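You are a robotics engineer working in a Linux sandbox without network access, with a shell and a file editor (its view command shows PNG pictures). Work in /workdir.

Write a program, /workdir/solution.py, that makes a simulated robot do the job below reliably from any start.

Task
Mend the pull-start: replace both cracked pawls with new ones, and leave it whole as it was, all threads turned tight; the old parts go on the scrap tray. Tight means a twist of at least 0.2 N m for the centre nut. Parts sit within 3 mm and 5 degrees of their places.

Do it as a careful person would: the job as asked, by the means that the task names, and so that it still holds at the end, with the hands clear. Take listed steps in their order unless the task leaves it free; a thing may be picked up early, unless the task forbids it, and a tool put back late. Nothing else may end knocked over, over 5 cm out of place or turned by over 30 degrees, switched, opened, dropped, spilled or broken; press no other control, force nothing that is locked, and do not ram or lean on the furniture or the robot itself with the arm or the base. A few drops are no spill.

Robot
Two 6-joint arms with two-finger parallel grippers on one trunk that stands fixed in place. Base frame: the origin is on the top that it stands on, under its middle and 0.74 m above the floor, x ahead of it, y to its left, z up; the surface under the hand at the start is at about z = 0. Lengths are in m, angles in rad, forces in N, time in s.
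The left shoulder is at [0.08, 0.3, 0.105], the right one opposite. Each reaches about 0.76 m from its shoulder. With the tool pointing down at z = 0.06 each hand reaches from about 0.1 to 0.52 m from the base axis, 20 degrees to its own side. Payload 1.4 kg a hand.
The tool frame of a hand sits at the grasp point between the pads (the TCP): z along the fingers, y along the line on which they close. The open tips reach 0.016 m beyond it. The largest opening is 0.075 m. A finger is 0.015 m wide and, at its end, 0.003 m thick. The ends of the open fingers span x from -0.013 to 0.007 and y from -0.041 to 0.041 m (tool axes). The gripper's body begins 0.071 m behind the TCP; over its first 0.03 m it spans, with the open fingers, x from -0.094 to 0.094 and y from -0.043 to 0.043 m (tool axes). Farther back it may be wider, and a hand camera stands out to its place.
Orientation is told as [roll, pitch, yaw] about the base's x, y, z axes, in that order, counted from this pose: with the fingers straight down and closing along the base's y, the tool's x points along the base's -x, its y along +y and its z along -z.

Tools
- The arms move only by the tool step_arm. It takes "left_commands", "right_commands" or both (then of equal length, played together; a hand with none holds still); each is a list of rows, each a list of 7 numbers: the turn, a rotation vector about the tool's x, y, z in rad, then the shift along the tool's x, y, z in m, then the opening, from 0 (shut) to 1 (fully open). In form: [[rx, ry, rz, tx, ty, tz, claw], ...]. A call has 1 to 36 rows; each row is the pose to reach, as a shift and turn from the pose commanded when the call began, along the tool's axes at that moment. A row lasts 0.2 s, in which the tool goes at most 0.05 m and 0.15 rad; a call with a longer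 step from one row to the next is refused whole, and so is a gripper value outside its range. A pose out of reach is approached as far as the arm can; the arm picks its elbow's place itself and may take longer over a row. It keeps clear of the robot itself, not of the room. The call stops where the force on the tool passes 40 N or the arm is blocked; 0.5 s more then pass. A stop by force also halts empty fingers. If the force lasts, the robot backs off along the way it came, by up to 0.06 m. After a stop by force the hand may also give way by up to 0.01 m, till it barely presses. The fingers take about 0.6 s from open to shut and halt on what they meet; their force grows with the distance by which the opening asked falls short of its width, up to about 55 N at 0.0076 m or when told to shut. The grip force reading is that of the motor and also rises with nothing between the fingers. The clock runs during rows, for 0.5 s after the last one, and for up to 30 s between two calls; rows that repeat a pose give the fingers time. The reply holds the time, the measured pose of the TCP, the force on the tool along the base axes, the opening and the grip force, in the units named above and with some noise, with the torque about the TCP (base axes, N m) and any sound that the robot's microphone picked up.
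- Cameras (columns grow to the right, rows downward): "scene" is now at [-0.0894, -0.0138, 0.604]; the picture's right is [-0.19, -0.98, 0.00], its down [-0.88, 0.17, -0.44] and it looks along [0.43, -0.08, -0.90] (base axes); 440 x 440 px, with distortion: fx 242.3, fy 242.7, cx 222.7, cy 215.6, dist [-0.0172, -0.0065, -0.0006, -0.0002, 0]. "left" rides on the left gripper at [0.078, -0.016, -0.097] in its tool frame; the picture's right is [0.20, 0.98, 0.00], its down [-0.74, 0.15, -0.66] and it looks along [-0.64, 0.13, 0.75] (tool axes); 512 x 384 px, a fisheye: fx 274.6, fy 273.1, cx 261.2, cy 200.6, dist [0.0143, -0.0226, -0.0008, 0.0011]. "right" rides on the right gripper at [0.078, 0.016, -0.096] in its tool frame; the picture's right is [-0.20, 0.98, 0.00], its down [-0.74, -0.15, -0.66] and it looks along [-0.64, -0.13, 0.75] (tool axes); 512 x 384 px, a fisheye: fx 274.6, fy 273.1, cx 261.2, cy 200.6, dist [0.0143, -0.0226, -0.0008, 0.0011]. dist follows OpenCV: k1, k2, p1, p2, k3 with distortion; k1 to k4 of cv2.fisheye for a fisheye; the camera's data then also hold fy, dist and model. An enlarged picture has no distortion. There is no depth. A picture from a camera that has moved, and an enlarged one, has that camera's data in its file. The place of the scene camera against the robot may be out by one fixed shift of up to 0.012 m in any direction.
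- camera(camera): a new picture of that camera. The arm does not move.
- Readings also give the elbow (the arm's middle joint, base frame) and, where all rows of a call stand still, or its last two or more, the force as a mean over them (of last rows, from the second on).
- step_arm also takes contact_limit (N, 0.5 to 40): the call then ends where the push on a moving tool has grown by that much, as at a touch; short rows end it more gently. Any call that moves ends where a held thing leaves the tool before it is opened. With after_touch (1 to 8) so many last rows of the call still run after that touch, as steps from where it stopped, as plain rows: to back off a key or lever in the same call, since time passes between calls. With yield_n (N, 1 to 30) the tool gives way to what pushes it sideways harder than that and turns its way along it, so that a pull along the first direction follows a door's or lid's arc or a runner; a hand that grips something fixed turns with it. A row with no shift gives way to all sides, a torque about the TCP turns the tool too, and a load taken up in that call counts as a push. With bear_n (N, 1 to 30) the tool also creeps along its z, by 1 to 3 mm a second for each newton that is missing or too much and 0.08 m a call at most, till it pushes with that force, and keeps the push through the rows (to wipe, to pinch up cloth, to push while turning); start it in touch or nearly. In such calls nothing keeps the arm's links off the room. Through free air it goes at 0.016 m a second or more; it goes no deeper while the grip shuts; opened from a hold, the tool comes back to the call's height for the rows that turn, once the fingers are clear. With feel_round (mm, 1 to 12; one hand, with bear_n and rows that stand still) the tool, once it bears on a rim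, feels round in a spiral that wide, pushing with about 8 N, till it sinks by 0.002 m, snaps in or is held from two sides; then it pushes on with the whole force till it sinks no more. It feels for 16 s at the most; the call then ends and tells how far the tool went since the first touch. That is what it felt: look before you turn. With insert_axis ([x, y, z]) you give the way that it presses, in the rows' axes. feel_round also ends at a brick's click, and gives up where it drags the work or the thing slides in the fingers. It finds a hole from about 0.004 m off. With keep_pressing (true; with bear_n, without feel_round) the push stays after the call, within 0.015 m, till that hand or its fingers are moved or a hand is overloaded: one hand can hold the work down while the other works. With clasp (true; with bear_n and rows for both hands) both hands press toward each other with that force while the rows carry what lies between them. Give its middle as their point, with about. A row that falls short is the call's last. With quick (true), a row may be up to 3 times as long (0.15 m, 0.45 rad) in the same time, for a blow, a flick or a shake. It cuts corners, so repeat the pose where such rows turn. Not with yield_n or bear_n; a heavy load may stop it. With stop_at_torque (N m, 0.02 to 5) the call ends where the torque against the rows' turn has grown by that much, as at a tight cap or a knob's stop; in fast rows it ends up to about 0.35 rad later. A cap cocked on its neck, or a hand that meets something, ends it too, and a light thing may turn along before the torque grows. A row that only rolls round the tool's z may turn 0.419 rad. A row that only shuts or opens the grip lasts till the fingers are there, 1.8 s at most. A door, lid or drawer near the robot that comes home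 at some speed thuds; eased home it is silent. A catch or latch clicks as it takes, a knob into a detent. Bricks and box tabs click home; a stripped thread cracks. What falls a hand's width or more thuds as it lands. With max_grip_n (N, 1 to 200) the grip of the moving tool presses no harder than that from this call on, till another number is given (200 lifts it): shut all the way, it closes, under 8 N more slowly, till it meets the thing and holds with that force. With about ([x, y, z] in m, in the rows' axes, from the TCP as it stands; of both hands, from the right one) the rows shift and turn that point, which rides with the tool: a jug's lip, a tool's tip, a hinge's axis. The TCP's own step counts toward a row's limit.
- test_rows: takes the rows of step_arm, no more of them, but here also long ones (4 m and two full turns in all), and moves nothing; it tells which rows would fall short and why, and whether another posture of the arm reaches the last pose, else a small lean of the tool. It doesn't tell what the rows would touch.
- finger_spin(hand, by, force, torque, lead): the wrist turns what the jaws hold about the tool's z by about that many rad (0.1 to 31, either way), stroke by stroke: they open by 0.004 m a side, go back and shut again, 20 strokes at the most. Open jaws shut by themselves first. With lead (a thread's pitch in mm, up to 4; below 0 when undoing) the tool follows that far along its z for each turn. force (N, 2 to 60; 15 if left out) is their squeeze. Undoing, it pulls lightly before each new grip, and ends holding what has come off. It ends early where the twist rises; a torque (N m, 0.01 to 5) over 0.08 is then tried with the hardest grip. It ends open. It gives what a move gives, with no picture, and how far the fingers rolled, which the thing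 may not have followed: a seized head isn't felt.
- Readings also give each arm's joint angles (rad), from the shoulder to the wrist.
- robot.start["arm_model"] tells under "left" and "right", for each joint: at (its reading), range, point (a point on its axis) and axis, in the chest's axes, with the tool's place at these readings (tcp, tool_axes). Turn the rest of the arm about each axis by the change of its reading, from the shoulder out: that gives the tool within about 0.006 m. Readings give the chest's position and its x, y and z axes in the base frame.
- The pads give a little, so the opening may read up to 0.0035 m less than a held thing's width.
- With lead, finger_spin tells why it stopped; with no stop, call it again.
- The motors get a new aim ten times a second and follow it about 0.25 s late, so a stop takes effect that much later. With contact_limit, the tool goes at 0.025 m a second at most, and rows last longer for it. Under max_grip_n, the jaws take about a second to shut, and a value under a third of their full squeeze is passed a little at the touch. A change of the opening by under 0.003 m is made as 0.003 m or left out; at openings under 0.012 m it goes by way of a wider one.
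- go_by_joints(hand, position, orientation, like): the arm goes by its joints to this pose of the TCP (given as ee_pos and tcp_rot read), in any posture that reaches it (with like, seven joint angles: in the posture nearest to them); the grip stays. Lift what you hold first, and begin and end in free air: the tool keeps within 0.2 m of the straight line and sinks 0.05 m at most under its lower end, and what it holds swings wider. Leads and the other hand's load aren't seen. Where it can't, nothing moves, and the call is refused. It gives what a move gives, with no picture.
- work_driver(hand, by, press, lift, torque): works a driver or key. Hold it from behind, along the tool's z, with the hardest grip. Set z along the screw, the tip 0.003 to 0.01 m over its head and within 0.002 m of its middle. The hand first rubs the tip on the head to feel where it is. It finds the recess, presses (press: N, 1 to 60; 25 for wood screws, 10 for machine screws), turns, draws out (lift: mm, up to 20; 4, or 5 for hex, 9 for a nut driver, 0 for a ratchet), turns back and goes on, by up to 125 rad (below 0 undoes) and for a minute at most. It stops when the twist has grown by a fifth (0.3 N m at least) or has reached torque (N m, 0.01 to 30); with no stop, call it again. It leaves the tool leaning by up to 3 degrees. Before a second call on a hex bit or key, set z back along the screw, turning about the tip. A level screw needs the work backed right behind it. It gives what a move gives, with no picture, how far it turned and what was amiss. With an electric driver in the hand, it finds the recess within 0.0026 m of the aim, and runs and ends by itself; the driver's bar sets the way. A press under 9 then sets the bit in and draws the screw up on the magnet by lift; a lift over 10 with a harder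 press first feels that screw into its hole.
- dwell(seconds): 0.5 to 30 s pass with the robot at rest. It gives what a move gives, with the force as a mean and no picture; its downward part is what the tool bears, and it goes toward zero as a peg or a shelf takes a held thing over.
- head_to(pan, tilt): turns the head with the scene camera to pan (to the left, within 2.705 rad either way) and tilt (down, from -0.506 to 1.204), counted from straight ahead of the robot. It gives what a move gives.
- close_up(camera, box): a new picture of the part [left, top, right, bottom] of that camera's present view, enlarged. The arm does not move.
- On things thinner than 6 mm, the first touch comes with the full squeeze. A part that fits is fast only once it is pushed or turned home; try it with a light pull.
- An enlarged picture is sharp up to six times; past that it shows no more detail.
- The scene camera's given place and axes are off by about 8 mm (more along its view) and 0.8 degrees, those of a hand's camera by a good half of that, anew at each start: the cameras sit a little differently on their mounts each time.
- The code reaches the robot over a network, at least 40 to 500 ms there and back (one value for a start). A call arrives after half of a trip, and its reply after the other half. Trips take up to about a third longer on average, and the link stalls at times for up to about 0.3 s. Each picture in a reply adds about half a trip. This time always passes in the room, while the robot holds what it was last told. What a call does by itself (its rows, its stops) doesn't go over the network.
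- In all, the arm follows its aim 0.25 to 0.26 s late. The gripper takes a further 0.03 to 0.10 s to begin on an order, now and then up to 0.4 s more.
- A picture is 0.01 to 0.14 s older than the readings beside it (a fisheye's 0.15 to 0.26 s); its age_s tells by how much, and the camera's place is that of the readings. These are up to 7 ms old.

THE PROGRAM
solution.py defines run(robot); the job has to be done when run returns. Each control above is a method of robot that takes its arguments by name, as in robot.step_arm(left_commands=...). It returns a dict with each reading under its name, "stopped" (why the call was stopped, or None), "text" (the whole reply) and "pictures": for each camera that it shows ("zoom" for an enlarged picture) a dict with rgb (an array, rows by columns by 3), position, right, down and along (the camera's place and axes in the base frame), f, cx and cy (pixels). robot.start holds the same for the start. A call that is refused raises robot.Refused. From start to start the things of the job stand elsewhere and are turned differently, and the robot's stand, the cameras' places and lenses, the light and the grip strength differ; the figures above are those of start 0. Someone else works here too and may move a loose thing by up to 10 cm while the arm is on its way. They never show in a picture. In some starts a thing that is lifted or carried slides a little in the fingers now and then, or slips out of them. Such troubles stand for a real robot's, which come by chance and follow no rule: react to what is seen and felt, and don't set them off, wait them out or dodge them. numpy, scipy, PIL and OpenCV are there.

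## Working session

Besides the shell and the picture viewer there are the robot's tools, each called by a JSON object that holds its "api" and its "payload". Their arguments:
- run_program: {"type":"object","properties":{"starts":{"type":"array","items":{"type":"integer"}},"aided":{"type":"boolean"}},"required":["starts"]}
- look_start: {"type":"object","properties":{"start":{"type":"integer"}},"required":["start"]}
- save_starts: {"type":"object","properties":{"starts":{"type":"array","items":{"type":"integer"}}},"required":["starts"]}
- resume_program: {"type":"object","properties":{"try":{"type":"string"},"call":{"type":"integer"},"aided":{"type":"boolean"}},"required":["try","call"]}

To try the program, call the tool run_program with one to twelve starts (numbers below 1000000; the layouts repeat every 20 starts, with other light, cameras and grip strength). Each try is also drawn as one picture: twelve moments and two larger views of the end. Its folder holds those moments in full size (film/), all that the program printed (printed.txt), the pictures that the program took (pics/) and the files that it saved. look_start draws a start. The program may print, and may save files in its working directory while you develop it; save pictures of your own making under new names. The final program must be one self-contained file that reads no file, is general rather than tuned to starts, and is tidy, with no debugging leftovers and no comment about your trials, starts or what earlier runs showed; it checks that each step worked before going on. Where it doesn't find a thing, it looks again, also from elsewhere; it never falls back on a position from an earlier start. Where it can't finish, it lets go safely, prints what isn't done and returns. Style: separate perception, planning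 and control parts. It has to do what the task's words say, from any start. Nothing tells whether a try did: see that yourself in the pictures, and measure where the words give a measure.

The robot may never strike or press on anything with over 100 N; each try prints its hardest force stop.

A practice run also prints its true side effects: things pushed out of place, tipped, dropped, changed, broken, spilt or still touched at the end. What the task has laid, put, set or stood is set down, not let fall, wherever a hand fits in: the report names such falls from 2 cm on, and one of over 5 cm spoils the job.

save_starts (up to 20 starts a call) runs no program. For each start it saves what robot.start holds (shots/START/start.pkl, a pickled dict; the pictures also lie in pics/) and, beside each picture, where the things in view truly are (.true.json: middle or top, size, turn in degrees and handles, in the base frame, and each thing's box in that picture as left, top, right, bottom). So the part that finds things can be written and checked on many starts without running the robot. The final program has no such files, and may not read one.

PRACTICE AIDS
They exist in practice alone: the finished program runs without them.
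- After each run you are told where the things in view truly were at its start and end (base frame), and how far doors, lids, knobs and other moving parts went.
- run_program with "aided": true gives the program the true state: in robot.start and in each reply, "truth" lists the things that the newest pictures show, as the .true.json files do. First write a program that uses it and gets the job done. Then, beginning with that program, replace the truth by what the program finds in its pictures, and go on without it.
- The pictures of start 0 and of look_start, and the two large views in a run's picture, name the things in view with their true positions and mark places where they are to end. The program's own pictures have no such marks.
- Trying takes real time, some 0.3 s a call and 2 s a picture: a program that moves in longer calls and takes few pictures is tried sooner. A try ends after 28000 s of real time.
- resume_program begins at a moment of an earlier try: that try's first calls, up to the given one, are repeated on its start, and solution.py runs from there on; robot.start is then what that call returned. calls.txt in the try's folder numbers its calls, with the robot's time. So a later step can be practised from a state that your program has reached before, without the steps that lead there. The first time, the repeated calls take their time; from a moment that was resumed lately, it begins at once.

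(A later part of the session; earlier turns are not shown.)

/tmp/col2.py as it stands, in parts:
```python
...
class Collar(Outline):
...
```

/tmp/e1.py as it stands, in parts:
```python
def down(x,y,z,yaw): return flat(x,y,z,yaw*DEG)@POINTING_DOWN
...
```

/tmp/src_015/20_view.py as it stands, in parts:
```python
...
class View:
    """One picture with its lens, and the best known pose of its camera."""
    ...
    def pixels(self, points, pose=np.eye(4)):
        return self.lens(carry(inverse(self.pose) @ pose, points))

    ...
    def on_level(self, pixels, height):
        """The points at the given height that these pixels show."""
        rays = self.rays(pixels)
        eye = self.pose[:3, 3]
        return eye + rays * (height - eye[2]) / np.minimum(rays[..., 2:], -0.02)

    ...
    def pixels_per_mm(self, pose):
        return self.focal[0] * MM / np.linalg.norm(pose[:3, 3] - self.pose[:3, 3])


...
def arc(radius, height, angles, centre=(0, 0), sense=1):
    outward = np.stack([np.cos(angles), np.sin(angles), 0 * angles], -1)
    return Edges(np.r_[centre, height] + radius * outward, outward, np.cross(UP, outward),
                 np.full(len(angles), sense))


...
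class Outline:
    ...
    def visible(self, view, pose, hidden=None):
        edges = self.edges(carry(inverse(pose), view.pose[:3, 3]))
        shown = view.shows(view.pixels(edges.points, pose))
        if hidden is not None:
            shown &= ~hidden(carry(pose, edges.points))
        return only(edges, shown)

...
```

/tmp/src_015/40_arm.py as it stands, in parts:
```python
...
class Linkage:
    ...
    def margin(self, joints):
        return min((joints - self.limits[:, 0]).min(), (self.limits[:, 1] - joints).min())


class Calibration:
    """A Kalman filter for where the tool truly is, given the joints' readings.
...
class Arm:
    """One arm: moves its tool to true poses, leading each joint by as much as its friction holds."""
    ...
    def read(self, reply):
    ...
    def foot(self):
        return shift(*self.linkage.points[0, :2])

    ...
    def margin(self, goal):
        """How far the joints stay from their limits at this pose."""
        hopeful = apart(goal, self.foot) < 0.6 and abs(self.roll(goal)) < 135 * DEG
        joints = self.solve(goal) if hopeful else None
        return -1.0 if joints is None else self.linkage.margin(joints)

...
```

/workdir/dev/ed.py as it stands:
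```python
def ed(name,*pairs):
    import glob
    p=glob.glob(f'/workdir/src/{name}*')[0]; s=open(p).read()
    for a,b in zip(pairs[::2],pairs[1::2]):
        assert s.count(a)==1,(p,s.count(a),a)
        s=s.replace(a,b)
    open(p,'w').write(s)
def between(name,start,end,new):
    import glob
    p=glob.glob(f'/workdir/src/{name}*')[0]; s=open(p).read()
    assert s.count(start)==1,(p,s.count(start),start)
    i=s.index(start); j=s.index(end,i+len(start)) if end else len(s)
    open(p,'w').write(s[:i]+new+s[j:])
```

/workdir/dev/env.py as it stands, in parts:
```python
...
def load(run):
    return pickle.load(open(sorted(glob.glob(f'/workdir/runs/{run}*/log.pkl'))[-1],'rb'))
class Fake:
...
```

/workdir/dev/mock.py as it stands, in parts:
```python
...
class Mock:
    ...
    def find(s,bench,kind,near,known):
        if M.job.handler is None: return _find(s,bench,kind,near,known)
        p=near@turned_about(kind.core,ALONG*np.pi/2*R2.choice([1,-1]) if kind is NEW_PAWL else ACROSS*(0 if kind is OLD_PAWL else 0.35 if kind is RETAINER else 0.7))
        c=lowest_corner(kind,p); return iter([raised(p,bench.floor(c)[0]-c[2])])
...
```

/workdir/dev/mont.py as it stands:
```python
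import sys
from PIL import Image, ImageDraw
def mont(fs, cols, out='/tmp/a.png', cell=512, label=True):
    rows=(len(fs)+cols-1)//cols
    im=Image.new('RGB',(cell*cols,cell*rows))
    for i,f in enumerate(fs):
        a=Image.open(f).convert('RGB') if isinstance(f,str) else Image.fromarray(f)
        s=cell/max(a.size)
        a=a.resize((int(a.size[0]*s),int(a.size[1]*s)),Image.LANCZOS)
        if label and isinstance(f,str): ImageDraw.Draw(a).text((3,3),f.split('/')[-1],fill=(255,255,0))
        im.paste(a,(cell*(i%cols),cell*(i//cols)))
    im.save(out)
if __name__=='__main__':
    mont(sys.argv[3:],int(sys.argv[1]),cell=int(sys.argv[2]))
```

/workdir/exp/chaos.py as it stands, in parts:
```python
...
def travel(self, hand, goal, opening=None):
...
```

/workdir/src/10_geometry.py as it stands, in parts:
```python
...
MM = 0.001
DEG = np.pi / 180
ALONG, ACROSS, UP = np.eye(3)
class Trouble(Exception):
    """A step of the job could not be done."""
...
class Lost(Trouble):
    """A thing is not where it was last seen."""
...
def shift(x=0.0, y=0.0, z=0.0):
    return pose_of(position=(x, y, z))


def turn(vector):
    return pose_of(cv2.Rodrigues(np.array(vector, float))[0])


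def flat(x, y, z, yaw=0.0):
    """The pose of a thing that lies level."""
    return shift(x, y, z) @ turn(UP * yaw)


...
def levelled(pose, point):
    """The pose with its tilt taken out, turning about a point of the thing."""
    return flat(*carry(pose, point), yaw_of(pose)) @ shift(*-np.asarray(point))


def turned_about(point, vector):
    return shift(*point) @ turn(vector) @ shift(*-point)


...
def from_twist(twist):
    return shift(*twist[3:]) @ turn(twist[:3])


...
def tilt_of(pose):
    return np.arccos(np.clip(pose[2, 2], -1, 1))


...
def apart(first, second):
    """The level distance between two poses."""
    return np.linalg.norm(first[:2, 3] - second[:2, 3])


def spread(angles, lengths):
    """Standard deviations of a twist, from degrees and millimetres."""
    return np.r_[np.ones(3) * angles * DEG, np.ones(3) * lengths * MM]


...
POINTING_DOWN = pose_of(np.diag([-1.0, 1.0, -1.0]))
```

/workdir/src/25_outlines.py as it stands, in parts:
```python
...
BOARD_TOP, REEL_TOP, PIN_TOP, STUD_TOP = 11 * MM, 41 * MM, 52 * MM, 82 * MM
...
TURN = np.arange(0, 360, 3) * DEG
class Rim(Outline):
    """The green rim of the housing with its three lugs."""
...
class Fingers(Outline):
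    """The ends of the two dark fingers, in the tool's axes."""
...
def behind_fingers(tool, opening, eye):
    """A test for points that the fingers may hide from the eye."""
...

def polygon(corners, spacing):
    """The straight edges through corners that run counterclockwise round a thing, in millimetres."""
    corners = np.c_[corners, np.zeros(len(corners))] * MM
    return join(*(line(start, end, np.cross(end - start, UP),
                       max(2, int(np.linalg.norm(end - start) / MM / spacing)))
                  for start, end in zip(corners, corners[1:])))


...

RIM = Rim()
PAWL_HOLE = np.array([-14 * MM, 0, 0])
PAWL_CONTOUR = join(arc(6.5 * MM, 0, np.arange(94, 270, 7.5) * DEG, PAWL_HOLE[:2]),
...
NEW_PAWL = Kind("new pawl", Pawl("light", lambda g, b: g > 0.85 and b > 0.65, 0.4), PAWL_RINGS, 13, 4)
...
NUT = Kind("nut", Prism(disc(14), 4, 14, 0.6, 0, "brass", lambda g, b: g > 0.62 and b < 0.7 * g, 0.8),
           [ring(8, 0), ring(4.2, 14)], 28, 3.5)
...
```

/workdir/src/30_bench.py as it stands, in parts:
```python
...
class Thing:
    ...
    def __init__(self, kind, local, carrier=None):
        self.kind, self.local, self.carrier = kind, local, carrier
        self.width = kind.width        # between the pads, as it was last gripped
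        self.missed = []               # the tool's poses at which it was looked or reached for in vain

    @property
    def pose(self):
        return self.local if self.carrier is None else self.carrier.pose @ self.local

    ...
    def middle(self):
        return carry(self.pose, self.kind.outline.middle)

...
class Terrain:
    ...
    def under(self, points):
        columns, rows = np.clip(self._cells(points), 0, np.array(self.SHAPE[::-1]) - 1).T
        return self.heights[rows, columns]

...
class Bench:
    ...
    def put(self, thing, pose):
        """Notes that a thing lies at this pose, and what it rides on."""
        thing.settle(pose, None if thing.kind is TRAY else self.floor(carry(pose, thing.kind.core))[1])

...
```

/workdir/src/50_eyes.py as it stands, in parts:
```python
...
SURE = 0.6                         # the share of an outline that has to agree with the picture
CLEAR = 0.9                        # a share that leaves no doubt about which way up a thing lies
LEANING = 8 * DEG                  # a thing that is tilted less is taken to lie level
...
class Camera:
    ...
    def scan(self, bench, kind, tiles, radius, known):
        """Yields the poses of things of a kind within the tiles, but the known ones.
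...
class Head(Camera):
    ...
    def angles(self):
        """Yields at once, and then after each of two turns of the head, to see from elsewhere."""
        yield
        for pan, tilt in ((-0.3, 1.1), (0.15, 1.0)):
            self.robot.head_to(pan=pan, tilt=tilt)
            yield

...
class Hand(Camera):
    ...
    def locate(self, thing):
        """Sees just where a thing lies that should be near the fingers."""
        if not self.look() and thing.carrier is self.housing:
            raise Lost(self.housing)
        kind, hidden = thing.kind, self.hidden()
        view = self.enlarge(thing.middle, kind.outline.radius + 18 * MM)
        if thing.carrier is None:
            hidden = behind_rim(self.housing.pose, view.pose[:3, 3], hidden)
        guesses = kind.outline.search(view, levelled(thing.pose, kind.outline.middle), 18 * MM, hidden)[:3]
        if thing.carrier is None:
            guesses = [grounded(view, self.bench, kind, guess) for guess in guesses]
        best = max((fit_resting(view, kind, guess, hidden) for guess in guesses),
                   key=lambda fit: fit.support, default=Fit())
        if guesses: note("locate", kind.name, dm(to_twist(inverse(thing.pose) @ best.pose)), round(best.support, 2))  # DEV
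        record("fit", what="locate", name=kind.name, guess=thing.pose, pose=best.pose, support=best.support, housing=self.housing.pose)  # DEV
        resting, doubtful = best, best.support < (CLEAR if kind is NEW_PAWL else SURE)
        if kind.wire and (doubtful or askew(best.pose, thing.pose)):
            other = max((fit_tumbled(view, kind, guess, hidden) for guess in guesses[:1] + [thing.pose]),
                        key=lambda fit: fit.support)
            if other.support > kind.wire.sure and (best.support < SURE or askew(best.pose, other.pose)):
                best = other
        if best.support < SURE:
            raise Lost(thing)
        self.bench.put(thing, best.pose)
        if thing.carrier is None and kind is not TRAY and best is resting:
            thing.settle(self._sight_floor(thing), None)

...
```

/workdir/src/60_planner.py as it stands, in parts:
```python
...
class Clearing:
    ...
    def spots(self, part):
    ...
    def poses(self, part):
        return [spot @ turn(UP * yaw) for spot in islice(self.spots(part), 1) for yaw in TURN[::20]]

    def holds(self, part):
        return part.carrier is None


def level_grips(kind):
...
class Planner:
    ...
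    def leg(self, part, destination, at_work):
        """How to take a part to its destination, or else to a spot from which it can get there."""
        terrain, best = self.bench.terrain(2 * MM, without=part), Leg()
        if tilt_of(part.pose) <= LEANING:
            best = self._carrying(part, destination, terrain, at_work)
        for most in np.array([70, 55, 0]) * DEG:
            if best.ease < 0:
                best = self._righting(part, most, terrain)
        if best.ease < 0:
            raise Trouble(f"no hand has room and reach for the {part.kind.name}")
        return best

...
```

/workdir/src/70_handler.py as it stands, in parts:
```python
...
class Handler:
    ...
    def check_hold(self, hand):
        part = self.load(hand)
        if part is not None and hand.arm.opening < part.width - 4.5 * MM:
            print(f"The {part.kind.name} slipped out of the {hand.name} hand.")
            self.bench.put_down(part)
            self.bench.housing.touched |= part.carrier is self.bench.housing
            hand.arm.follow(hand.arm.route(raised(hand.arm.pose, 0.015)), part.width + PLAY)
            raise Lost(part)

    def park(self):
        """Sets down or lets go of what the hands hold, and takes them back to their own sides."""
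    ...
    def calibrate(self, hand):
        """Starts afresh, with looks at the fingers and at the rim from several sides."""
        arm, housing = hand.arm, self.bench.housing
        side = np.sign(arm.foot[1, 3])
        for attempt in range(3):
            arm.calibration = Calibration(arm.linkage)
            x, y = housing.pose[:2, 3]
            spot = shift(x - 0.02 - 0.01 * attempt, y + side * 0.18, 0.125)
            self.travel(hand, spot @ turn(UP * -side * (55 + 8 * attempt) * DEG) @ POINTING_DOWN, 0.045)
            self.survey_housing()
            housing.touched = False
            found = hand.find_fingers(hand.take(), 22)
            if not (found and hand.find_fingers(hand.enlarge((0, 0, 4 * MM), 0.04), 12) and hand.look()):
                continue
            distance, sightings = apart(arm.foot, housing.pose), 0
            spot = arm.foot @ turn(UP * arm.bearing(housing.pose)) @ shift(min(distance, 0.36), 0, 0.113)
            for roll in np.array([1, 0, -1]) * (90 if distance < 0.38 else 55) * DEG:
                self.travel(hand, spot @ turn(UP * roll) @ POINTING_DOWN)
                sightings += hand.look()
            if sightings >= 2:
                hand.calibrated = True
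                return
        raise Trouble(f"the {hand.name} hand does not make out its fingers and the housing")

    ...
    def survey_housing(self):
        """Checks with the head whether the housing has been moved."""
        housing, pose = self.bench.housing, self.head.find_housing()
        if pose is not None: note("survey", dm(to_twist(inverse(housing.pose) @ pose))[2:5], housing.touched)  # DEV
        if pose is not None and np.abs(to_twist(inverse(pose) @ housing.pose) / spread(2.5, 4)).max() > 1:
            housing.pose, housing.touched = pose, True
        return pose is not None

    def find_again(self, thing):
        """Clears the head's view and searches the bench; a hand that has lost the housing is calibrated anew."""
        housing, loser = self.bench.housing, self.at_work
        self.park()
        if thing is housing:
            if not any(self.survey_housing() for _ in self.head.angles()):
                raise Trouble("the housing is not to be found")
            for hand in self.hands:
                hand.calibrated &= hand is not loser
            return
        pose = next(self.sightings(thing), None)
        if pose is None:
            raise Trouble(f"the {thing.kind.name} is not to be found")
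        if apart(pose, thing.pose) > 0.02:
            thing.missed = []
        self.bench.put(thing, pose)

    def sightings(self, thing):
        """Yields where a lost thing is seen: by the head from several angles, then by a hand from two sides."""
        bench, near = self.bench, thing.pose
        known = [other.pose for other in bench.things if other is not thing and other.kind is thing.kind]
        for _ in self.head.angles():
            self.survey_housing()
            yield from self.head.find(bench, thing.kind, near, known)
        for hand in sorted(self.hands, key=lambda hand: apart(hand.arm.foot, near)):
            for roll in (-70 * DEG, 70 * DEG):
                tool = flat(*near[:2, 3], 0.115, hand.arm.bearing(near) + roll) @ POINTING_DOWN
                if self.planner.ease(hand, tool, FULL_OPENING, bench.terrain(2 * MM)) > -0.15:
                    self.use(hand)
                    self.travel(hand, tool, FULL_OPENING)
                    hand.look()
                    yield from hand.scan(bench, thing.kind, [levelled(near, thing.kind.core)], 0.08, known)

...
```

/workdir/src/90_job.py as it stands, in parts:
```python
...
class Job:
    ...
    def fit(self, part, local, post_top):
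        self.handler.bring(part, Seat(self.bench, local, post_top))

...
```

View /tmp/a.png

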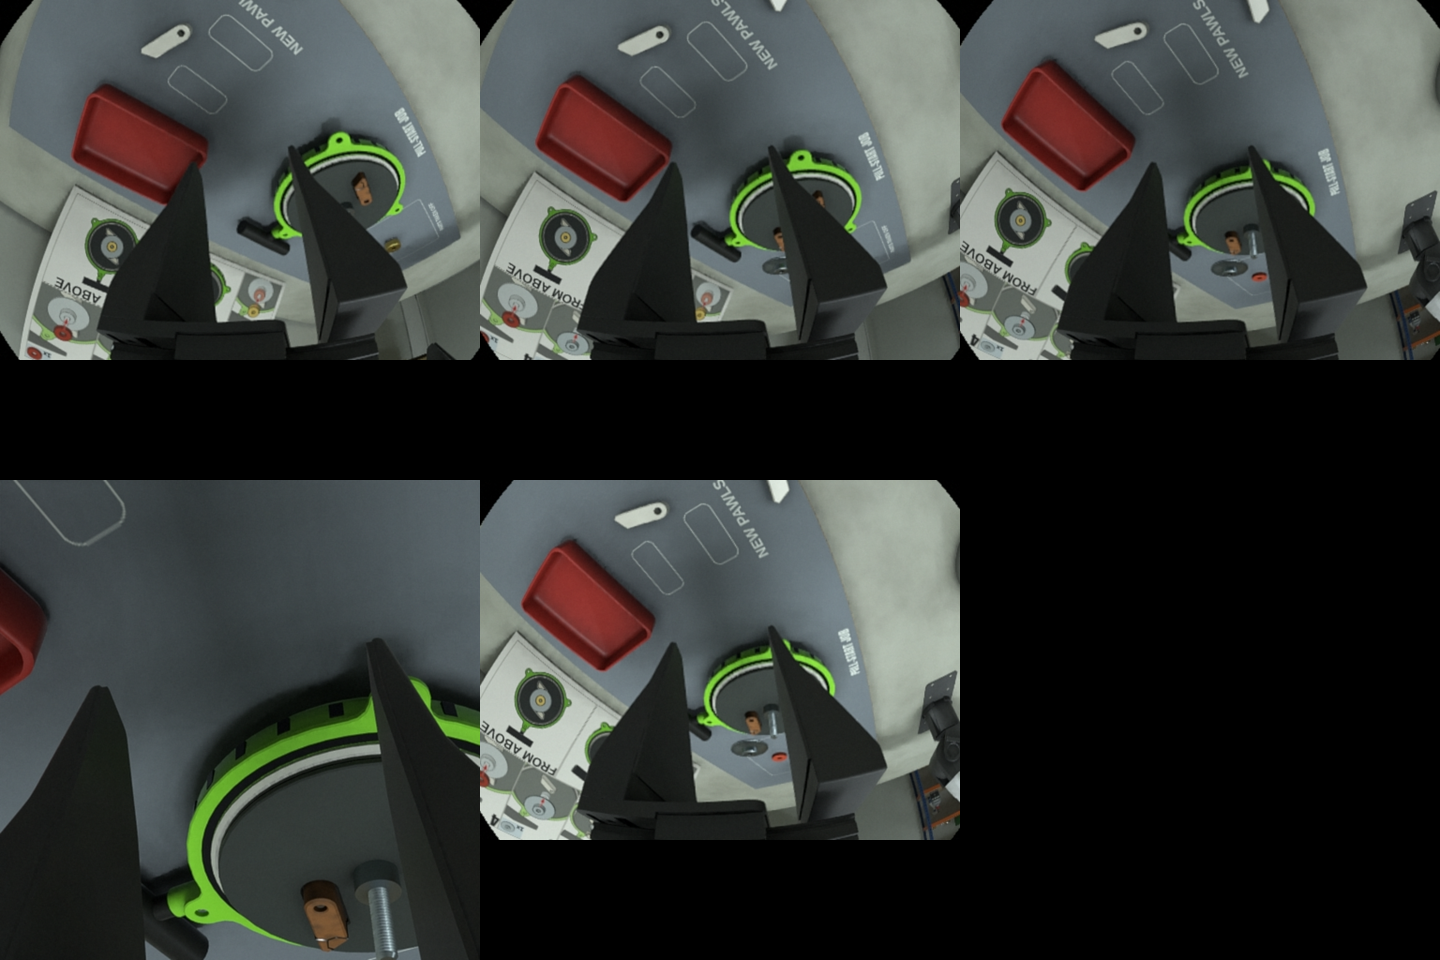

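```bash
cd /workdir; for r in runs/012_* runs/015_* runs/016_*; do echo -n "$(basename $r) "; awk '/^fingers/{n=split($0,a," "); printf "%s%s ", substr($2,1,1), a[n]; f=1; next} /^rim/&&f{printf "[%s %s] ", $4,$5; f=0}' $r/notes.txt; echo; done; cat src/40_arm.py | sed -n 1,175p
```

```text
012_start22 l1.0 l0.91 [86 0.82] r0.86 r0.74 r0.91 r0.82 [95 0.83] 
012_start23 l0.8 l0.76 [126 0.89] r0.83 r0.75 r0.8 r0.77 [85 0.82] 
012_start24 l0.89 l0.78 [128 0.92] r0.89 r0.74 r0.84 r0.74 r0.96 r0.85 [78 0.96] 
012_start25 l0.91 l0.83 [125 0.89] r0.85 r0.72 r0.8 r0.66 r0.96 r0.86 [88 0.8] 
012_start26 l0.9 l0.76 [114 0.86] r0.86 r0.78 [125 0.93] 
012_start27 l0.92 l0.81 [122 0.97] 
012_start28 l0.96 l0.86 [107 0.88] r0.79 r0.71 r0.9 r0.74 r0.87 r0.79 [89 0.74] 
012_start29 l0.89 l0.76 [129 0.91] r0.9 r0.77 [108 0.84] 
012_start32 l0.88 l0.79 [112 0.9] r0.8 r0.75 r0.88 r0.76 [96 0.85] 
012_start36 l0.9 l0.83 [114 0.86] r0.85 r0.75 r0.92 r0.79 [92 0.84] 
012_start37 l0.9 l0.8 [131 0.97] r0.89 r0.75 r0.84 r0.72 r0.95 r0.85 [100 0.82] 
012_start38 l0.95 l0.8 [111 0.92] r0.86 r0.77 [128 0.88] 
015_start100 l0.88 l0.75 [130 0.96] r0.89 r0.76 [127 0.94] 
015_start103 l0.96 l0.85 [112 0.88] r0.71 r0.78 [129 0.89] 
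015_start104 l0.89 l0.79 [104 0.85] r0.86 r0.78 [117 0.92] 
015_start106 l0.86 l0.79 [124 0.89] r0.85 r0.72 [126 0.93] 
015_start108 l0.96 l0.82 [101 0.84] r0.77 r0.75 [99 0.95] 
015_start110 l0.9 l0.79 [129 0.93] r0.88 r0.78 [132 0.89] 
015_start111 l1.0 l0.89 [93 0.82] r0.92 r0.73 [93 0.82] 
015_start112 l0.87 l0.78 [127 0.94] r0.78 r0.7 [125 0.87] 
015_start113 l1.0 l0.89 [95 0.86] r0.84 r0.66 [122 0.92] 
015_start114 l0.9 l0.84 [123 0.91] r0.73 r0.71 [119 0.94] 
015_start118 l0.91 l0.82 [123 0.88] r0.83 r0.78 [127 0.92] 
015_start119 l0.53 l0.95 l0.85 [84 0.69] l0.96 l0.87 [55 0.71] r0.67 r0.72 [102 0.82] 
016_start120 l0.9 l0.76 [124 0.94] r0.86 r0.74 [119 0.87] 
016_start121 l0.88 l0.78 [125 0.93] r0.88 r0.73 [118 0.87] 
016_start122 l1.0 l0.91 [98 0.83] r0.93 r0.8 [95 0.85] 
016_start123 l0.99 l0.88 [93 0.82] r0.42 r0.6 r0.91 r0.82 [63 0.67] 
016_start125 l0.96 l0.87 [120 0.95] r0.87 r0.73 [126 0.86] 
016_start127 l0.89 l0.79 [127 0.92] r0.88 r0.78 [125 0.94] 
016_start129 l0.9 l0.79 [122 0.92] r0.85 r0.7 [94 0.83] 
016_start132 l0.95 l0.87 [95 0.82] r0.85 r0.72 [134 0.92] 
016_start136 l0.97 l0.83 [102 0.89] r0.93 r0.84 [89 0.86] 
016_start137 l0.91 l0.82 [138 0.93] r0.96 r0.87 [87 0.83] 


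# ---------------------------------------------------------------------------------------------
# Control: the arms
# ---------------------------------------------------------------------------------------------

JOINTS = [0, 1, 3, 4, 5, 6]        # the third of the seven readings belongs to no joint


class Linkage:
    """An arm's geometry, as the robot's own readings have it."""

    def __init__(self, start, side):
        model, chest = start["arm_model"][side], np.array(start["chest position"])
        self.rest = np.array(model["at"])[JOINTS]
        self.limits = np.array(model["range"])[JOINTS]
        self.points = np.array(model["point"])[JOINTS] + chest
        self.axes = unit(np.array(model["axis"])[JOINTS])
        self.tool = pose_of(square_up(np.array(model["tool_axes"]).T), np.array(model["tcp"]) + chest)

    def chain(self, joints):
        """The tool's pose, and a point on each joint's axis with that axis."""
        pose, points, axes = np.eye(4), np.empty((6, 3)), np.empty((6, 3))
        for n, (point, axis, angle) in enumerate(zip(self.points, self.axes, joints - self.rest)):
            points[n], axes[n] = carry(pose, point), pose[:3, :3] @ axis
            step = turn(axis * angle)
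            step[:3, 3] = point - step[:3, :3] @ point
            pose = pose @ step
        return pose @ self.tool, points, axes

    def pose(self, joints):
        return self.chain(joints)[0]

    def jacobian(self, joints):
        pose, points, axes = self.chain(joints)
        return np.vstack([axes.T, np.cross(axes, pose[:3, 3] - points).T])

    def weight_torques(self, joints):
        """Roughly what the arm's own weight asks of each joint, in N m."""
        pose, points, axes = self.chain(joints)
        middles = np.vstack([(points[1:4] + points[2:5]) / 2, points[5], carry(pose, (-0.03, 0, -0.1))])
        weights = np.outer([1.4, 1.0, 0.45, 0.4, 0.8], -9.81 * UP)
        return np.array([np.cross(middles[max(n - 1, 0):] - points[n], weights[max(n - 1, 0):]).sum(0)
                         @ axes[n] for n in range(6)])

    def solve(self, goal, joints, pose=None):
        """The joint angles near these that bring the tool to the goal, or None."""
        for _ in range(25):
            now = (pose or self.pose)(joints)
            miss = np.r_[to_twist(goal @ inverse(now))[:3], goal[:3, 3] - now[:3, 3]]
            if np.abs(miss).max() < 1e-5:
                return joints
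            jacobian = self.jacobian(joints)
            step = np.linalg.solve(jacobian.T @ jacobian + 1e-6 * np.eye(6), jacobian.T @ miss)
            joints = joints + step / max(1.0, np.abs(step).max() / 0.5)
        return None

    def refine(self, joints, told):
        """The joint angles that agree best with their own coarse readings and the tool's."""
        now, weights = self.pose(joints), 1 / spread(0.06, 0.08)
        miss = np.r_[to_twist(told @ inverse(now))[:3], told[:3, 3] - now[:3, 3]]
        system = np.vstack([weights[:, None] * self.jacobian(joints), np.eye(6) / (0.07 * DEG)])
        return joints + np.linalg.lstsq(system, np.r_[weights * miss, np.zeros(6)], rcond=None)[0]

    def margin(self, joints):
        return min((joints - self.limits[:, 0]).min(), (self.limits[:, 1] - joints).min())


class Calibration:
    """A Kalman filter for where the tool truly is, given the joints' readings.

    Its state: the joints' zero errors, their give under weight, the pose of the arm's foot, the
    pose of the hand on the wrist, and a small drift that only holds near the last sighting.
    """
    DRIFT = spread([0.12, 0.12, 0.25], 0.4)

    def __init__(self, linkage):
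        self.linkage = linkage
        self.state = np.r_[np.zeros(6), np.array([0, 0.1, 0.15, 1.1, 0.8, 0]) * DEG, np.zeros(18)]
        self.cover = np.diag(np.r_[np.full(6, 1.8 * DEG), np.array([0.01, 0.1, 0.15, 0.4, 0.5, 0.01]) * DEG,
                                   spread([0.4, 0.4, 1.0], [10, 10, 3]), spread(0.4, 1.0), self.DRIFT] ** 2)

    def pose(self, joints, state=None):
        zero, give, foot, hand, drift = np.split(self.state if state is None else state, 5)
        bent = joints + zero + give * self.linkage.weight_torques(joints)
        return from_twist(foot) @ self.linkage.pose(bent) @ from_twist(hand + drift)

    def _slopes(self, joints):
        back = inverse(self.pose(joints))
        return np.stack([to_twist(back @ self.pose(joints, self.state + nudge))
                         for nudge in np.eye(30) * 1e-6], -1) / 1e-6

    def doubt(self, joints):
        """The covariance of the tool's pose, in its own axes."""
        slopes = self._slopes(joints)
        return slopes @ self.cover @ slopes.T

    def moved(self, joint_travel):
        keep = 0.9 * np.exp(-joint_travel / 0.3)
        self.state[24:] *= keep
        self.cover[24:] *= keep
        self.cover[:, 24:] *= keep
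        self.cover[24:, 24:] += (1 - keep ** 2) * np.diag(self.DRIFT ** 2)

    def sighted(self, joints, tool, cover):
        """Takes in a measured pose of the tool, with its covariance in the tool's axes."""
        slopes = self._slopes(joints)
        miss = to_twist(inverse(self.pose(joints)) @ tool)
        gain = self.cover @ slopes.T @ np.linalg.inv(slopes @ self.cover @ slopes.T + cover)
        self.state += gain @ miss
        self.cover = (np.eye(30) - gain @ slopes) @ self.cover


def twist_map(pose):
    """Turns a twist in the axes of a frame at this pose into the same motion in the outer axes."""
    rotation = pose[:3, :3]
    return np.block([[rotation, np.zeros((3, 3))], [np.cross(pose[:3, 3], rotation.T).T, rotation]])


class Arm:
    """One arm: moves its tool to true poses, leading each joint by as much as its friction holds."""
    ROWS, ROW_SHIFT, ROW_TURN = 36, 30 * MM, 0.12
    STIFFNESS = np.array([70, 70, 70, 10, 10, 7.5])        # of the joints, in N m a radian

    def __init__(self, robot, side):
        self.robot, self.side = robot, side
        self.linkage = Linkage(robot.start, side)
        self.calibration = Calibration(self.linkage)
        self.joints = self.linkage.rest
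        self.read(robot.start)
        self.aim = self.joints
        self.claw = 1.0
        self.lead = np.outer([-1, 1], [0.006, 0.007, 0.007, 0.007, 0.005, 0.008])
        self.told_mount = inverse(self.told) @ View(robot.start["pictures"][side]).told_pose
        self.mount = self.told_mount

    def read(self, reply):
        self.reply = reply
        self.told = (shift(*reply[self.side + "_ee_pos"])
                     @ pose_of(Rotation.from_euler("xyz", reply[self.side + "_tcp_rot"]).as_matrix())
                     @ POINTING_DOWN)
        joints = self.linkage.refine(np.array(reply[self.side + "_joint angles"])[JOINTS], self.told)
        self.calibration.moved(np.abs(joints - self.joints).max())
        self.joints = joints
        self.opening = reply[self.side + "_grip_width"]
        self.force = np.array(reply[self.side + "_ft_force"])
        self.moment = np.array(reply[self.side + "_moment"])
        return reply

    @property
    def pose(self):
        return self.calibration.pose(self.joints)

    @property
    def neutral(self):
        return self.lead.mean(0)

    @property
    def squeezes(self):
        return self.claw * FULL_OPENING < self.opening - 1.5 * MM

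    @property
    def foot(self):
        return shift(*self.linkage.points[0, :2])

    def bearing(self, pose):
        """The direction in which a pose lies from the arm's foot."""
        return np.arctan2(pose[1, 3] - self.foot[1, 3], pose[0, 3] - self.foot[0, 3])

    def roll(self, tool):
        """How far a downward tool is turned away from its bearing."""
        return wrap(yaw_of(tool @ POINTING_DOWN) - self.bearing(tool))

    def solve(self, goal, near=None):
        """Joint angles for a true pose; the wrist is first turned the way that stays in its range."""
```

```bash
cd /workdir; grep -n told_mount src/*; cat > /tmp/cal.py <<'E'
exec(open('/workdir/dev/env.py').read())
st=pickle.load(open('shots/0/start.pkl','rb'))
rob=Fake(st)
rng=np.random.default_rng(0)
per=[from_twist(rng.normal(size=6)*spread(3,6)) for _ in range(12)]
for name in ('left','right'):
    arm=Arm(rob,name); side=np.sign(arm.foot[1,3]); view=View(st['pictures'][name])
    fing=Fingers(0.045).lines.points
    for dx,dy,z in ((-0.02,0.18,0.125),(-0.02,0.15,0.13),(0.02,0.15,0.13),(-0.02,0.12,0.135),(0.02,0.12,0.135)):
        for yaw in (55,30,15,0,-15):
            worst=[];mg=[];beh=[]
            for hx,hy in ((.265,.05),(.315,.05),(.265,.15),(.315,.15),(.265,.1)):
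                H=flat(hx,hy,0,0)
                tool=shift(hx+dx,hy+side*dy,z)@turn(UP*-side*yaw*DEG)@POINTING_DOWN
                mg.append(arm.margin(tool))
                for p in per:
                    t=tool@p; view.pose=t@arm.mount
                    e=RIM.visible(view,H,behind_fingers(t,0.045,view.pose[:3,3]))
                    px=view.pixels(e.points,H); ok=np.linalg.norm(px-view.centre,axis=1)<270
                    worst.append(ok.sum())
                    bg=view.on_level(view.pixels(fing,t),0.035)
                    beh.append((np.linalg.norm(bg[:,:2]-[hx,hy],axis=1)<0.08).mean())
            print(name,dx,dy,z,yaw,'rim min/med',min(worst),int(np.median(worst)),'margin',np.round(min(mg),2),'behind',np.round([np.mean(beh),max(beh)],2))
E
python3 /tmp/cal.py
```

```text
src/40_arm.py:134:        self.told_mount = inverse(self.told) @ View(robot.start["pictures"][side]).told_pose
src/40_arm.py:135:        self.mount = self.told_mount
left -0.02 0.18 0.125 55 rim min/med 108 136 margin 0.19 behind [0.1  0.15]
left -0.02 0.18 0.125 30 rim min/med 117 131 margin 0.2 behind [0. 0.]
left -0.02 0.18 0.125 15 rim min/med 116 174 margin 0.21 behind [0. 0.]
left -0.02 0.18 0.125 0 rim min/med 95 117 margin 0.21 behind [0. 0.]
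left -0.02 0.18 0.125 -15 rim min/med 83 96 margin 0.21 behind [0. 0.]
left -0.02 0.15 0.13 55 rim min/med 142 149 margin 0.17 behind [0.3  0.37]
left -0.02 0.15 0.13 30 rim min/med 117 125 margin 0.18 behind [0.06 0.11]
left -0.02 0.15 0.13 15 rim min/med 140 177 margin 0.19 behind [0. 0.]
left -0.02 0.15 0.13 0 rim min/med 120 174 margin 0.19 behind [0. 0.]
left -0.02 0.15 0.13 -15 rim min/med 104 112 margin 0.19 behind [0. 0.]
left 0.02 0.15 0.13 55 rim min/med 119 132 margin 0.18 behind [0.25 0.37]
left 0.02 0.15 0.13 30 rim min/med 145 177 margin 0.17 behind [0. 0.]
left 0.02 0.15 0.13 15 rim min/med 122 186 margin 0.17 behind [0. 0.]
left 0.02 0.15 0.13 0 rim min/med 96 113 margin 0.17 behind [0. 0.]
left 0.02 0.15 0.13 -15 rim min/med 78 91 margin 0.18 behind [0. 0.]
left -0.02 0.12 0.135 55 rim min/med 151 161 margin 0.16 behind [0.5 0.5]
left -0.02 0.12 0.135 30 rim min/med 129 149 margin 0.17 behind [0.43 0.48]
left -0.02 0.12 0.135 15 rim min/med 130 146 margin 0.17 behind [0.25 0.36]
left -0.02 0.12 0.135 0 rim min/med 192 201 margin 0.17 behind [0. 0.]
left -0.02 0.12 0.135 -15 rim min/med 145 169 margin 0.17 behind [0. 0.]
left 0.02 0.12 0.135 55 rim min/med 132 160 margin 0.14 behind [0.47 0.5 ]
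left 0.02 0.12 0.135 30 rim min/med 137 164 margin 0.14 behind [0.19 0.28]
left 0.02 0.12 0.135 15 rim min/med 174 202 margin 0.14 behind [0. 0.]
left 0.02 0.12 0.135 0 rim min/med 133 158 margin 0.14 behind [0. 0.]
left 0.02 0.12 0.135 -15 rim min/med 115 128 margin 0.15 behind [0. 0.]
right -0.02 0.18 0.125 55 rim min/med 100 126 margin 0.08 behind [0.08 0.17]
right -0.02 0.18 0.125 30 rim min/med 124 131 margin 0.09 behind [0. 0.]
right -0.02 0.18 0.125 15 rim min/med 114 139 margin 0.1 behind [0. 0.]
right -0.02 0.18 0.125 0 rim min/med 93 101 margin 0.11 behind [0. 0.]
right -0.02 0.18 0.125 -15 rim min/med 76 84 margin 0.13 behind [0. 0.]
right -0.02 0.15 0.13 55 rim min/med 142 147 margin -0.01 behind [0.28 0.4 ]
right -0.02 0.15 0.13 30 rim min/med 121 128 margin -0.0 behind [0.04 0.29]
right -0.02 0.15 0.13 15 rim min/med 154 171 margin 0.02 behind [0. 0.]
right -0.02 0.15 0.13 0 rim min/med 116 138 margin 0.04 behind [0. 0.]
right -0.02 0.15 0.13 -15 rim min/med 98 105 margin 0.06 behind [0. 0.]
right 0.02 0.15 0.13 55 rim min/med 117 122 margin -0.14 behind [0.14 0.39]
right 0.02 0.15 0.13 30 rim min/med 157 173 margin -0.13 behind [0. 0.]
right 0.02 0.15 0.13 15 rim min/med 119 134 margin -0.1 behind [0. 0.]
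right 0.02 0.15 0.13 0 rim min/med 91 105 margin -0.06 behind [0. 0.]
right 0.02 0.15 0.13 -15 rim min/med 75 85 margin -0.03 behind [0. 0.]
right -0.02 0.12 0.135 55 rim min/med 152 161 margin -0.16 behind [0.49 0.5 ]
right -0.02 0.12 0.135 30 rim min/med 121 129 margin -0.14 behind [0.4  0.47]
right -0.02 0.12 0.135 15 rim min/med 138 159 margin -0.1 behind [0.13 0.33]
right -0.02 0.12 0.135 0 rim min/med 192 200 margin -0.06 behind [0. 0.]
right -0.02 0.12 0.135 -15 rim min/med 143 155 margin -0.02 behind [0. 0.]
right 0.02 0.12 0.135 55 rim min/med 142 154 margin -1.0 behind [0.45 0.5 ]
right 0.02 0.12 0.135 30 rim min/med 153 180 margin -1.0 behind [0.08 0.28]
right 0.02 0.12 0.135 15 rim min/med 171 201 margin -1.0 behind [0. 0.]
right 0.02 0.12 0.135 0 rim min/med 127 142 margin -0.29 behind [0. 0.]
right 0.02 0.12 0.135 -15 rim min/med 103 125 margin -0.17 behind [0. 0.]
```

```bash
cd /workdir; cat dev/devhead.py | head -80; grep -v -E "^   (spin|home|merits)|^survey|^rim|^      merits" runs/016_start120/notes.txt | awk '/STEP 4 /,/STEP 5 /' | cut -c1-130;  grep -v -E "^   (spin|home|merits)|^survey|^rim|^      merits" runs/016_start120/notes.txt | awk '/STEP 9 /,0' | grep -v "^  File\|^    " | cut -c1-130
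```

```text
import pickle, time
np.set_printoptions(precision=2, suppress=True, linewidth=220)
LOG = []
def record(kind, **fields):
    LOG.append(dict(kind=kind, **fields))
def note(*words):
    LOG.append(dict(kind="note", text=" ".join(str(w) for w in words)))
def dm(twist):
    return np.asarray(twist) / spread(1, 1)
def dump(robot):
    pickle.dump(dict(log=LOG, start=dict(robot.start)), open("log.pkl", "wb"))
    open("notes.txt", "w").write("\n".join(e["text"] for e in LOG if e["kind"] == "note") + "\n")
def pack(view):
    return dict(rgb=view.rgb.astype(np.uint8), f=view.focal[0], fy=view.focal[1], cx=view.centre[0] + 0.5, cy=view.centre[1] + 0.5, model=view.model,
                dist=view.dist, right=view.told_pose[:3, 0], down=view.told_pose[:3, 1], along=view.told_pose[:3, 2], position=view.told_pose[:3, 3], pose=view.pose.copy())
def unpack(p):
    view = View(p); view.pose = p["pose"].copy(); return view

import io, base64, zlib
RESUME = None
STOP_AFTER = 99
SKIP = ()
class Counting:
    def __init__(self, robot, calls=0):
        self._robot, self.calls, self.start, self.Refused, self.t = robot, calls, robot.start, robot.Refused, 0
    def __getattr__(self, name):
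        method = getattr(self._robot, name)
        def call(**options):
            self.calls += 1
            try:
                reply = method(**options)
            except self.Refused as e:
                note("REFUSED", name, str(e)[:300]); raise
            self.t = reply.get("time_s", self.t)
            extra = [l[:200] for l in reply.get("text", "").split("\n") if l and not l.startswith(("left", "right", "chest", "head", "time", "stops so far", "stopped in"))]
            if name == "step_arm" and (extra or reply.get("stopped")): note("TEXT", self.calls, reply.get("stopped"), extra)
            if "truth" in reply: record("truth", call=self.calls, truth=reply["truth"])
            return reply
        return call
def snapshot(job):
    names = {id(v): k for k, v in globals().items() if isinstance(v, (type, tuple, Kind)) and k.isidentifier()}
    class P(pickle.Pickler):
        def persistent_id(self, o):
            if isinstance(o, Counting): return "robot"
            if isinstance(o, View) or (isinstance(o, dict) and "text" in o): return "none"
            if id(o) in names and (isinstance(o, Kind) or isinstance(o, type) and o.__module__ == Kind.__module__): return "g:" + names[id(o)]
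    f = io.BytesIO(); P(f, 2).dump(job); return base64.b85encode(zlib.compress(f.getvalue())).decode()
def restore(text, robot):
    class U(pickle.Unpickler):
        def persistent_load(self, p): return robot if p == "robot" else None if p == "none" else globals()[p[2:]]
    return U(io.BytesIO(zlib.decompress(base64.b85decode(text)))).load()
def resumed(job, robot):
    return (job, 0) if RESUME is None else (restore(RESUME[1], robot), RESUME[0])
def skip(job, number, first, name):
    if number < first or number > STOP_AFTER or number in SKIP: return True
    robot = job.head.robot
    note("== STEP", number, name, "call", robot.calls, "t", robot.t, time.strftime("%H:%M:%S"))
    try: record("snapshot", number=number, call=robot.calls, state=snapshot(job))
    except Exception as e: note("no snapshot", repr(e))
    dump(robot)
    return False
== STEP 4 take the retainer off call 125 t 228.9 17:11:23
leg retainer left 0.23 True [ -3.93  -9.48 -44.88] [ 60.   356.27 239.92  11.  ]
locate retainer [-0.03 -0.02 -0.   -0.12  0.03  0.59] 1.0
grip retainer 23.0 [-0.01  0.17 -0.2  -1.13  0.4  -0.17]
DROP retainer 7 [343.26 225.16  46.62]
LOST retainer
   tumbled retainer 0.4 38 [204.44  94.37  66.64]
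   tumbled retainer 0.29 71 [270.28  51.71  43.16]
   tumbled retainer 0.32 55 [261.09 155.11  58.83]
   tumbled retainer 0.32 78 [239.95  50.97  43.03]
   tumbled retainer 0.37 42 [272.59 124.89  52.39]
   tumbled retainer 0.36 38 [357.94 460.87  -2.42]
   tumbled retainer 0.18 21 [414.42 436.83  23.92]
   tumbled retainer 0.23 33 [355.69 252.78  19.3 ]
   tumbled retainer 0.42 39 [203.84  93.73  67.8 ]
   tumbled retainer 0.34 79 [242.91  51.94  35.27]
   tumbled retainer 0.48 73 [229.01 148.07  42.24]
   tumbled retainer 0.33 57 [210.87 157.89  44.48]
scan scene retainer fit_tumbled [ 47.55  31.36   0.   210.32 158.73  43.82] 0.33
   tumbled retainer 0.25 50 [ 75.25 230.49   3.46]
   tumbled retainer 0.29 44 [102.62 359.46 -12.34]
   tumbled retainer 0.22 60 [ 37.29 227.3   10.54]
   tumbled retainer 0.24 40 [ 48.69 361.     2.83]
   tumbled retainer 0.0 0 [415.77 -69.87  17.79]
   tumbled retainer 0.0 0 [ 406.09 -119.93   18.25]
   tumbled retainer 0.63 62 [456.78 -14.01  19.12]
   tumbled retainer 0.61 38 [456.   -17.19  38.29]
scan scene retainer fit_tumbled [ -1.17  38.35   0.   455.26 -17.21  37.35] 0.61
   tumbled retainer 0.35 33 [ 495.75 -142.71   -8.95]
   tumbled retainer 0.38 40 [285.09 -76.61   5.69]
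   tumbled retainer 0.32 21 [180.58 -69.84  -9.03]
   tumbled retainer 0.19 53 [  56.74 -241.21   -0.93]
   tumbled retainer 0.38 43 [235.3  -88.48  -4.23]
   tumbled retainer 0.67 75 [ 12.4  -37.77   3.84]
   tumbled retainer 0.53 72 [ 11.19 -47.22 -32.82]
scan scene retainer fit_tumbled [-72.31  -4.23   0.    11.26 -48.36 -33.19] 0.53
   tumbled retainer 0.46 40 [273.91 -72.6   25.88]
   tumbled retainer 0.52 42 [263.33 -68.57  42.65]
scan scene retainer fit_tumbled [  0.63  41.59   0.   262.53 -68.55  41.75] 0.52
== STEP 5 scrap the first cracked pawl call 150 t 256.3 17:14:44
== STEP 9 fit the retainer call 311 t 666.5 17:25:18
Traceback (most recent call last):
<run_path>.Trouble: no hand has room and reach for the retainer

== END call 312 t 674.0 17:25:23
```

```bash
cd /workdir; cp -r src /tmp/src_016; cat src/10_geometry.py | sed -n 1,60p; python3 - <<'E'
exec(open('dev/ed.py').read())
ed('25','''def polygon(corners, spacing):''','''class Collar(Outline):
    """The end of the nut's collar, which is in sight only when the nut lies upside down."""
    faintest, ample = 2.0, 4.0

    def edges(self, eye):
        return arc(8 * MM, 0, TURN[::2], sense=0)

    def shows(self, view, pose, hidden):
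        reaches = np.maximum(np.array([0.8, 0.6, 0.4]) * view.pixels_per_mm(pose), 1.5)
        return self.fit(view, pose, spread(0.1, 0.3), reaches, hidden=hidden).support > 0.3


def polygon(corners, spacing):''',
'''RIM = Rim()
''','''RIM, COLLAR = Rim(), Collar()
''')
ed('50','''        resting, doubtful = best, best.support < (CLEAR if kind is NEW_PAWL else SURE)
''','''        if kind is NUT and best.support > SURE:
            overturned = best.pose @ turned_about(kind.outline.middle, ALONG * np.pi)
            best = best._replace(pose=overturned) if COLLAR.shows(view, overturned, hidden) else best
        resting, doubtful = best, best.support < (CLEAR if kind is NEW_PAWL else SURE)
''',
'''            raise Lost(thing)
        self.bench.put(thing, best.pose)
''','''            raise Lost(thing)
        thing.lost_at = []
        self.bench.put(thing, best.pose)
''')
ed('30','''        self.missed = []               # the tool's poses at which it was looked or reached for in vain
''','''        self.missed = []               # the tool's poses at which it was looked or reached for in vain
        self.lost_at = []              # where it has been believed to lie since a hand last saw it
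''')
ed('60','''        return [spot @ turn(UP * yaw) for spot in islice(self.spots(part), 1) for yaw in TURN[::20]]

    def holds(self, part):
        return part.carrier is None
''','''        return [spot @ turn(UP * yaw) for spot in islice(self.spots(part), 1) for yaw in TURN[::20]]

    def holds(self, part):
        terrain = self.bench.terrain(part.kind.outline.radius + 8 * MM, without=part)
        return tilt_of(part.pose) <= LEANING and terrain.under(part.middle[None]) < BOARD_TOP + MM
''',
'''            raise Trouble(f"no hand has room and reach for the {part.kind.name}")
''','''            raise Lost(part)
''')
between('70','''        for attempt in range(3):
            arm.calibration''','''            self.survey_housing()
            housing.touched = False''','''        for aside, yaw in ((0.16, 15), (0.18, 55), (0.15, 0), (0.19, 35)):
            arm.calibration, arm.mount = Calibration(arm.linkage), arm.told_mount
            x, y = housing.pose[:2, 3]
            self.travel(hand, flat(x - 0.025, y + side * aside, 0.125, -side * yaw * DEG) @ POINTING_DOWN, 0.045)
''')
ed('70','''        pose = next(self.sightings(thing), None)
        if pose is None:
            raise Trouble(f"the {thing.kind.name} is not to be found")
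''','''        thing.lost_at.append(thing.pose)
        near, *leads = thing.lost_at
        pose = next((pose for pose in self.sightings(thing, near)
                     if sum(apart(pose, lead) < 0.015 for lead in leads) < 2), None)
        if pose is None:
            raise Trouble(f"the {thing.kind.name} is not to be found where a hand can take it")
''',
'''    def sightings(self, thing):
        """Yields where a lost thing is seen: by the head from several angles, then by a hand from two sides."""
        bench, near = self.bench, thing.pose
        known = [other.pose for other in bench.things if other is not thing and other.kind is thing.kind]
        for _ in self.head.angles():
            self.survey_housing()
            yield from self.head.find(bench, thing.kind, near, known)
        for hand''','''    def sightings(self, thing, near):
        """Yields where a lost thing is seen: by the head, by a hand from two sides, and by the turned head."""
        known = [other.pose for other in self.bench.things if other is not thing and other.kind is thing.kind]
        for number, _ in enumerate(self.head.angles()):
            self.survey_housing()
            yield from self.head.find(self.bench, thing.kind, near, known)
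            if number == 0:
                yield from self.close_sightings(thing.kind, near, known)
                self.park()

    def close_sightings(self, kind, near, known):
        bench = self.bench
        for hand''',
'''hand.scan(bench, thing.kind, [levelled(near, thing.kind.core)], 0.08, known)''','''hand.scan(bench, kind, [levelled(near, kind.core)], 0.08, known)''')
E
cat dev/mock.py | head -60; grep -n "class Lost" -A8 src/*
```

```text
"""Replace the two cracked pawls of a pull-start and put it together again.

Perception  fits outlines of the known parts to the pictures.  The housing's green rim is the
            reference that ties the head camera and both (inexact) arms to one frame.
Control     moves the soft arms in that frame, making up for their friction.
Planning    picks arms, grips and places, and runs the steps of the job, checking each of them.

Poses are 4 x 4 matrices in metres; a twist is a rotation vector followed by a shift.
"""
from collections import namedtuple
from itertools import chain, islice

import cv2
import numpy as np
from scipy import ndimage, signal
from scipy.spatial.transform import Rotation

MM = 0.001
DEG = np.pi / 180
ALONG, ACROSS, UP = np.eye(3)


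class Trouble(Exception):
    """A step of the job could not be done."""


class Hindered(Trouble):
    """Something went wrong that another try may get over."""


class Lost(Trouble):
    """A thing is not where it was last seen."""

    def __init__(self, thing):
        super().__init__("a thing is not to be seen")
        self.thing = thing


# ---------------------------------------------------------------------------------------------
# Geometry
# ---------------------------------------------------------------------------------------------

def pose_of(rotation=np.eye(3), position=(0, 0, 0)):
    pose = np.eye(4)
    pose[:3, :3] = rotation
    pose[:3, 3] = position
    return pose


def shift(x=0.0, y=0.0, z=0.0):
    return pose_of(position=(x, y, z))


def turn(vector):
    return pose_of(cv2.Rodrigues(np.array(vector, float))[0])


def flat(x, y, z, yaw=0.0):
    """The pose of a thing that lies level."""
    return shift(x, y, z) @ turn(UP * yaw)
"""Kinematic stand-in: no pictures, no contact.  Checks planning, row limits and control flow."""
exec(open('/workdir/dev/env.py').read())
import json
class Refused(Exception): pass
class Mock:
    Refused=Refused
    def __init__(s,n):
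        s.start=pickle.load(open(f'/workdir/shots/{n}/start.pkl','rb')); s.T=json.load(open(glob.glob(f'/workdir/shots/{n}/pics/*scene*.true.json')[0]))
        s.T=s.T if isinstance(s.T,list) else s.T['things']
        s.arms={k:Arm(Fake(s.start),k) for k in ('left','right')}; s.q={k:a.joints.copy() for k,a in s.arms.items()}; s.w={k:0.075 for k in s.q}; s.t=0; s.low=9; s.job=None; s.strokes=0; s.worst=(9,None)
    def step_arm(s,quick=False,stop_at_torque=None,max_grip_n=None,**cmd):
        (key,rows),=cmd.items(); side=key.split('_')[0]; L=s.arms[side].linkage; p0=L.pose(s.q[side]); prev=p0; stopped=None
        assert 1<=len(rows)<=36
        b=s.job.bench
        for r in rows:
            p=p0@from_twist(np.array(r[:6])); d=to_twist(inverse(prev)@p); k=3 if quick else 1
            if np.linalg.norm(d[:3])>0.15*k or np.linalg.norm(d[3:])>0.05*k or not 0<=r[6]<=1: raise Refused(f'row {dm(d)}')
            q=L.solve(p,s.q[side]); assert q is not None and L.margin(q)>-1e-3,(q,); s.q[side]=q; prev=p; s.t+=0.2
        s.t+=0.8; w=rows[-1][6]*0.075
        tool=s.job.arms[side=='right'].calibration.pose(s.q[side]); M=0
        if b:
            tip=carry(tool,(0,0,TIP))
            for th in b.things:
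                if th.kind.width and np.linalg.norm(carry(th.pose,th.kind.core)-tip)<0.007 or th.carrier is s.job.arms[side=='right']: w=max(w,th.width-0.001)
            if abs(apart(shift(*tip),b.housing.pose)-0.0833)<0.003 and abs(tip[2]-0.0206)<0.003: w=max(w,0.0205)
            if s.job.handler and s.job.handler.helper: s.strokes+=1; M=max(0,s.strokes-25)*0.05
        s.w[side]=w; out=dict(time_s=s.t,stopped=stopped,text='')
        for k in s.q:
            p=s.arms[k].linkage.pose(s.q[k]); out[k+'_ee_pos']=p[:3,3]; out[k+'_tcp_rot']=Rotation.from_matrix((p@POINTING_DOWN)[:3,:3]).as_euler('xyz')
            out[k+'_joint angles']=np.insert(s.q[k],2,0); out[k+'_grip_width']=s.w[k]; out[k+'_ft_force']=np.zeros(3); out[k+'_moment']=np.array([0,0,M])
        return out
def truth(s,name): return [flat(t['centre'][0],t['centre'][1],t['foot_top_z'][0],t['yaw']*DEG) if not t['tilt'] else s.job.bench.resting(NEW_PAWL,np.array(t['centre'])+[0.0015,0,0],t['yaw']*DEG) for t in s.T if name in t['name']]
Head.find_housing=lambda s: flat(*truth(M,'centre nut')[0][:2,3],0)
Head.find=lambda s,bench,kind,near,known: iter(truth(M,'tray' if kind is TRAY else 'white'))
Hand.look=lambda s: True
Hand.find_fingers=lambda *a: True
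Hand.take=Hand.enlarge=lambda *a: None
def _loc(s,t): s.bench.put(t,t.pose)
Hand.locate=_loc
Hand.measure_held=lambda s,p: True
NutTurner.measure=lambda s: None
NutTurner.comes_off=lambda s: s.nut.pose[2,3]>0.0795
_init=Job.__init__
def init(s,r): _init(s,r); M.job=s
Job.__init__=init
_ai=Arm.__init__
def ai(s,*a): _ai(s,*a); s.lead*=0.05
Arm.__init__=ai
dump=lambda r:None
if sys.argv[1]=='chaos':
    sys.argv.pop(1); exec(open('/workdir/exp/chaos.py').read()); _find=Head.find; R2=np.random.default_rng(1)
    def find(s,bench,kind,near,known):
        if M.job.handler is None: return _find(s,bench,kind,near,known)
        p=near@turned_about(kind.core,ALONG*np.pi/2*R2.choice([1,-1]) if kind is NEW_PAWL else ACROSS*(0 if kind is OLD_PAWL else 0.35 if kind is RETAINER else 0.7))
        c=lowest_corner(kind,p); return iter([raised(p,bench.floor(c)[0]-c[2])])
    Head.find=find
    _so=Arm.set_opening
    def so(s,o,**k):
        _so(s,o,**k)
        if sys._getframe(1).f_code.co_name=='travel': s.opening=o
src/10_geometry.py:31:class Lost(Trouble):
src/10_geometry.py-32-    """A thing is not where it was last seen."""
src/10_geometry.py-33-
src/10_geometry.py-34-    def __init__(self, thing):
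src/10_geometry.py-35-        super().__init__("a thing is not to be seen")
src/10_geometry.py-36-        self.thing = thing
src/10_geometry.py-37-
src/10_geometry.py-38-
src/10_geometry.py-39-# ---------------------------------------------------------------------------------------------
```

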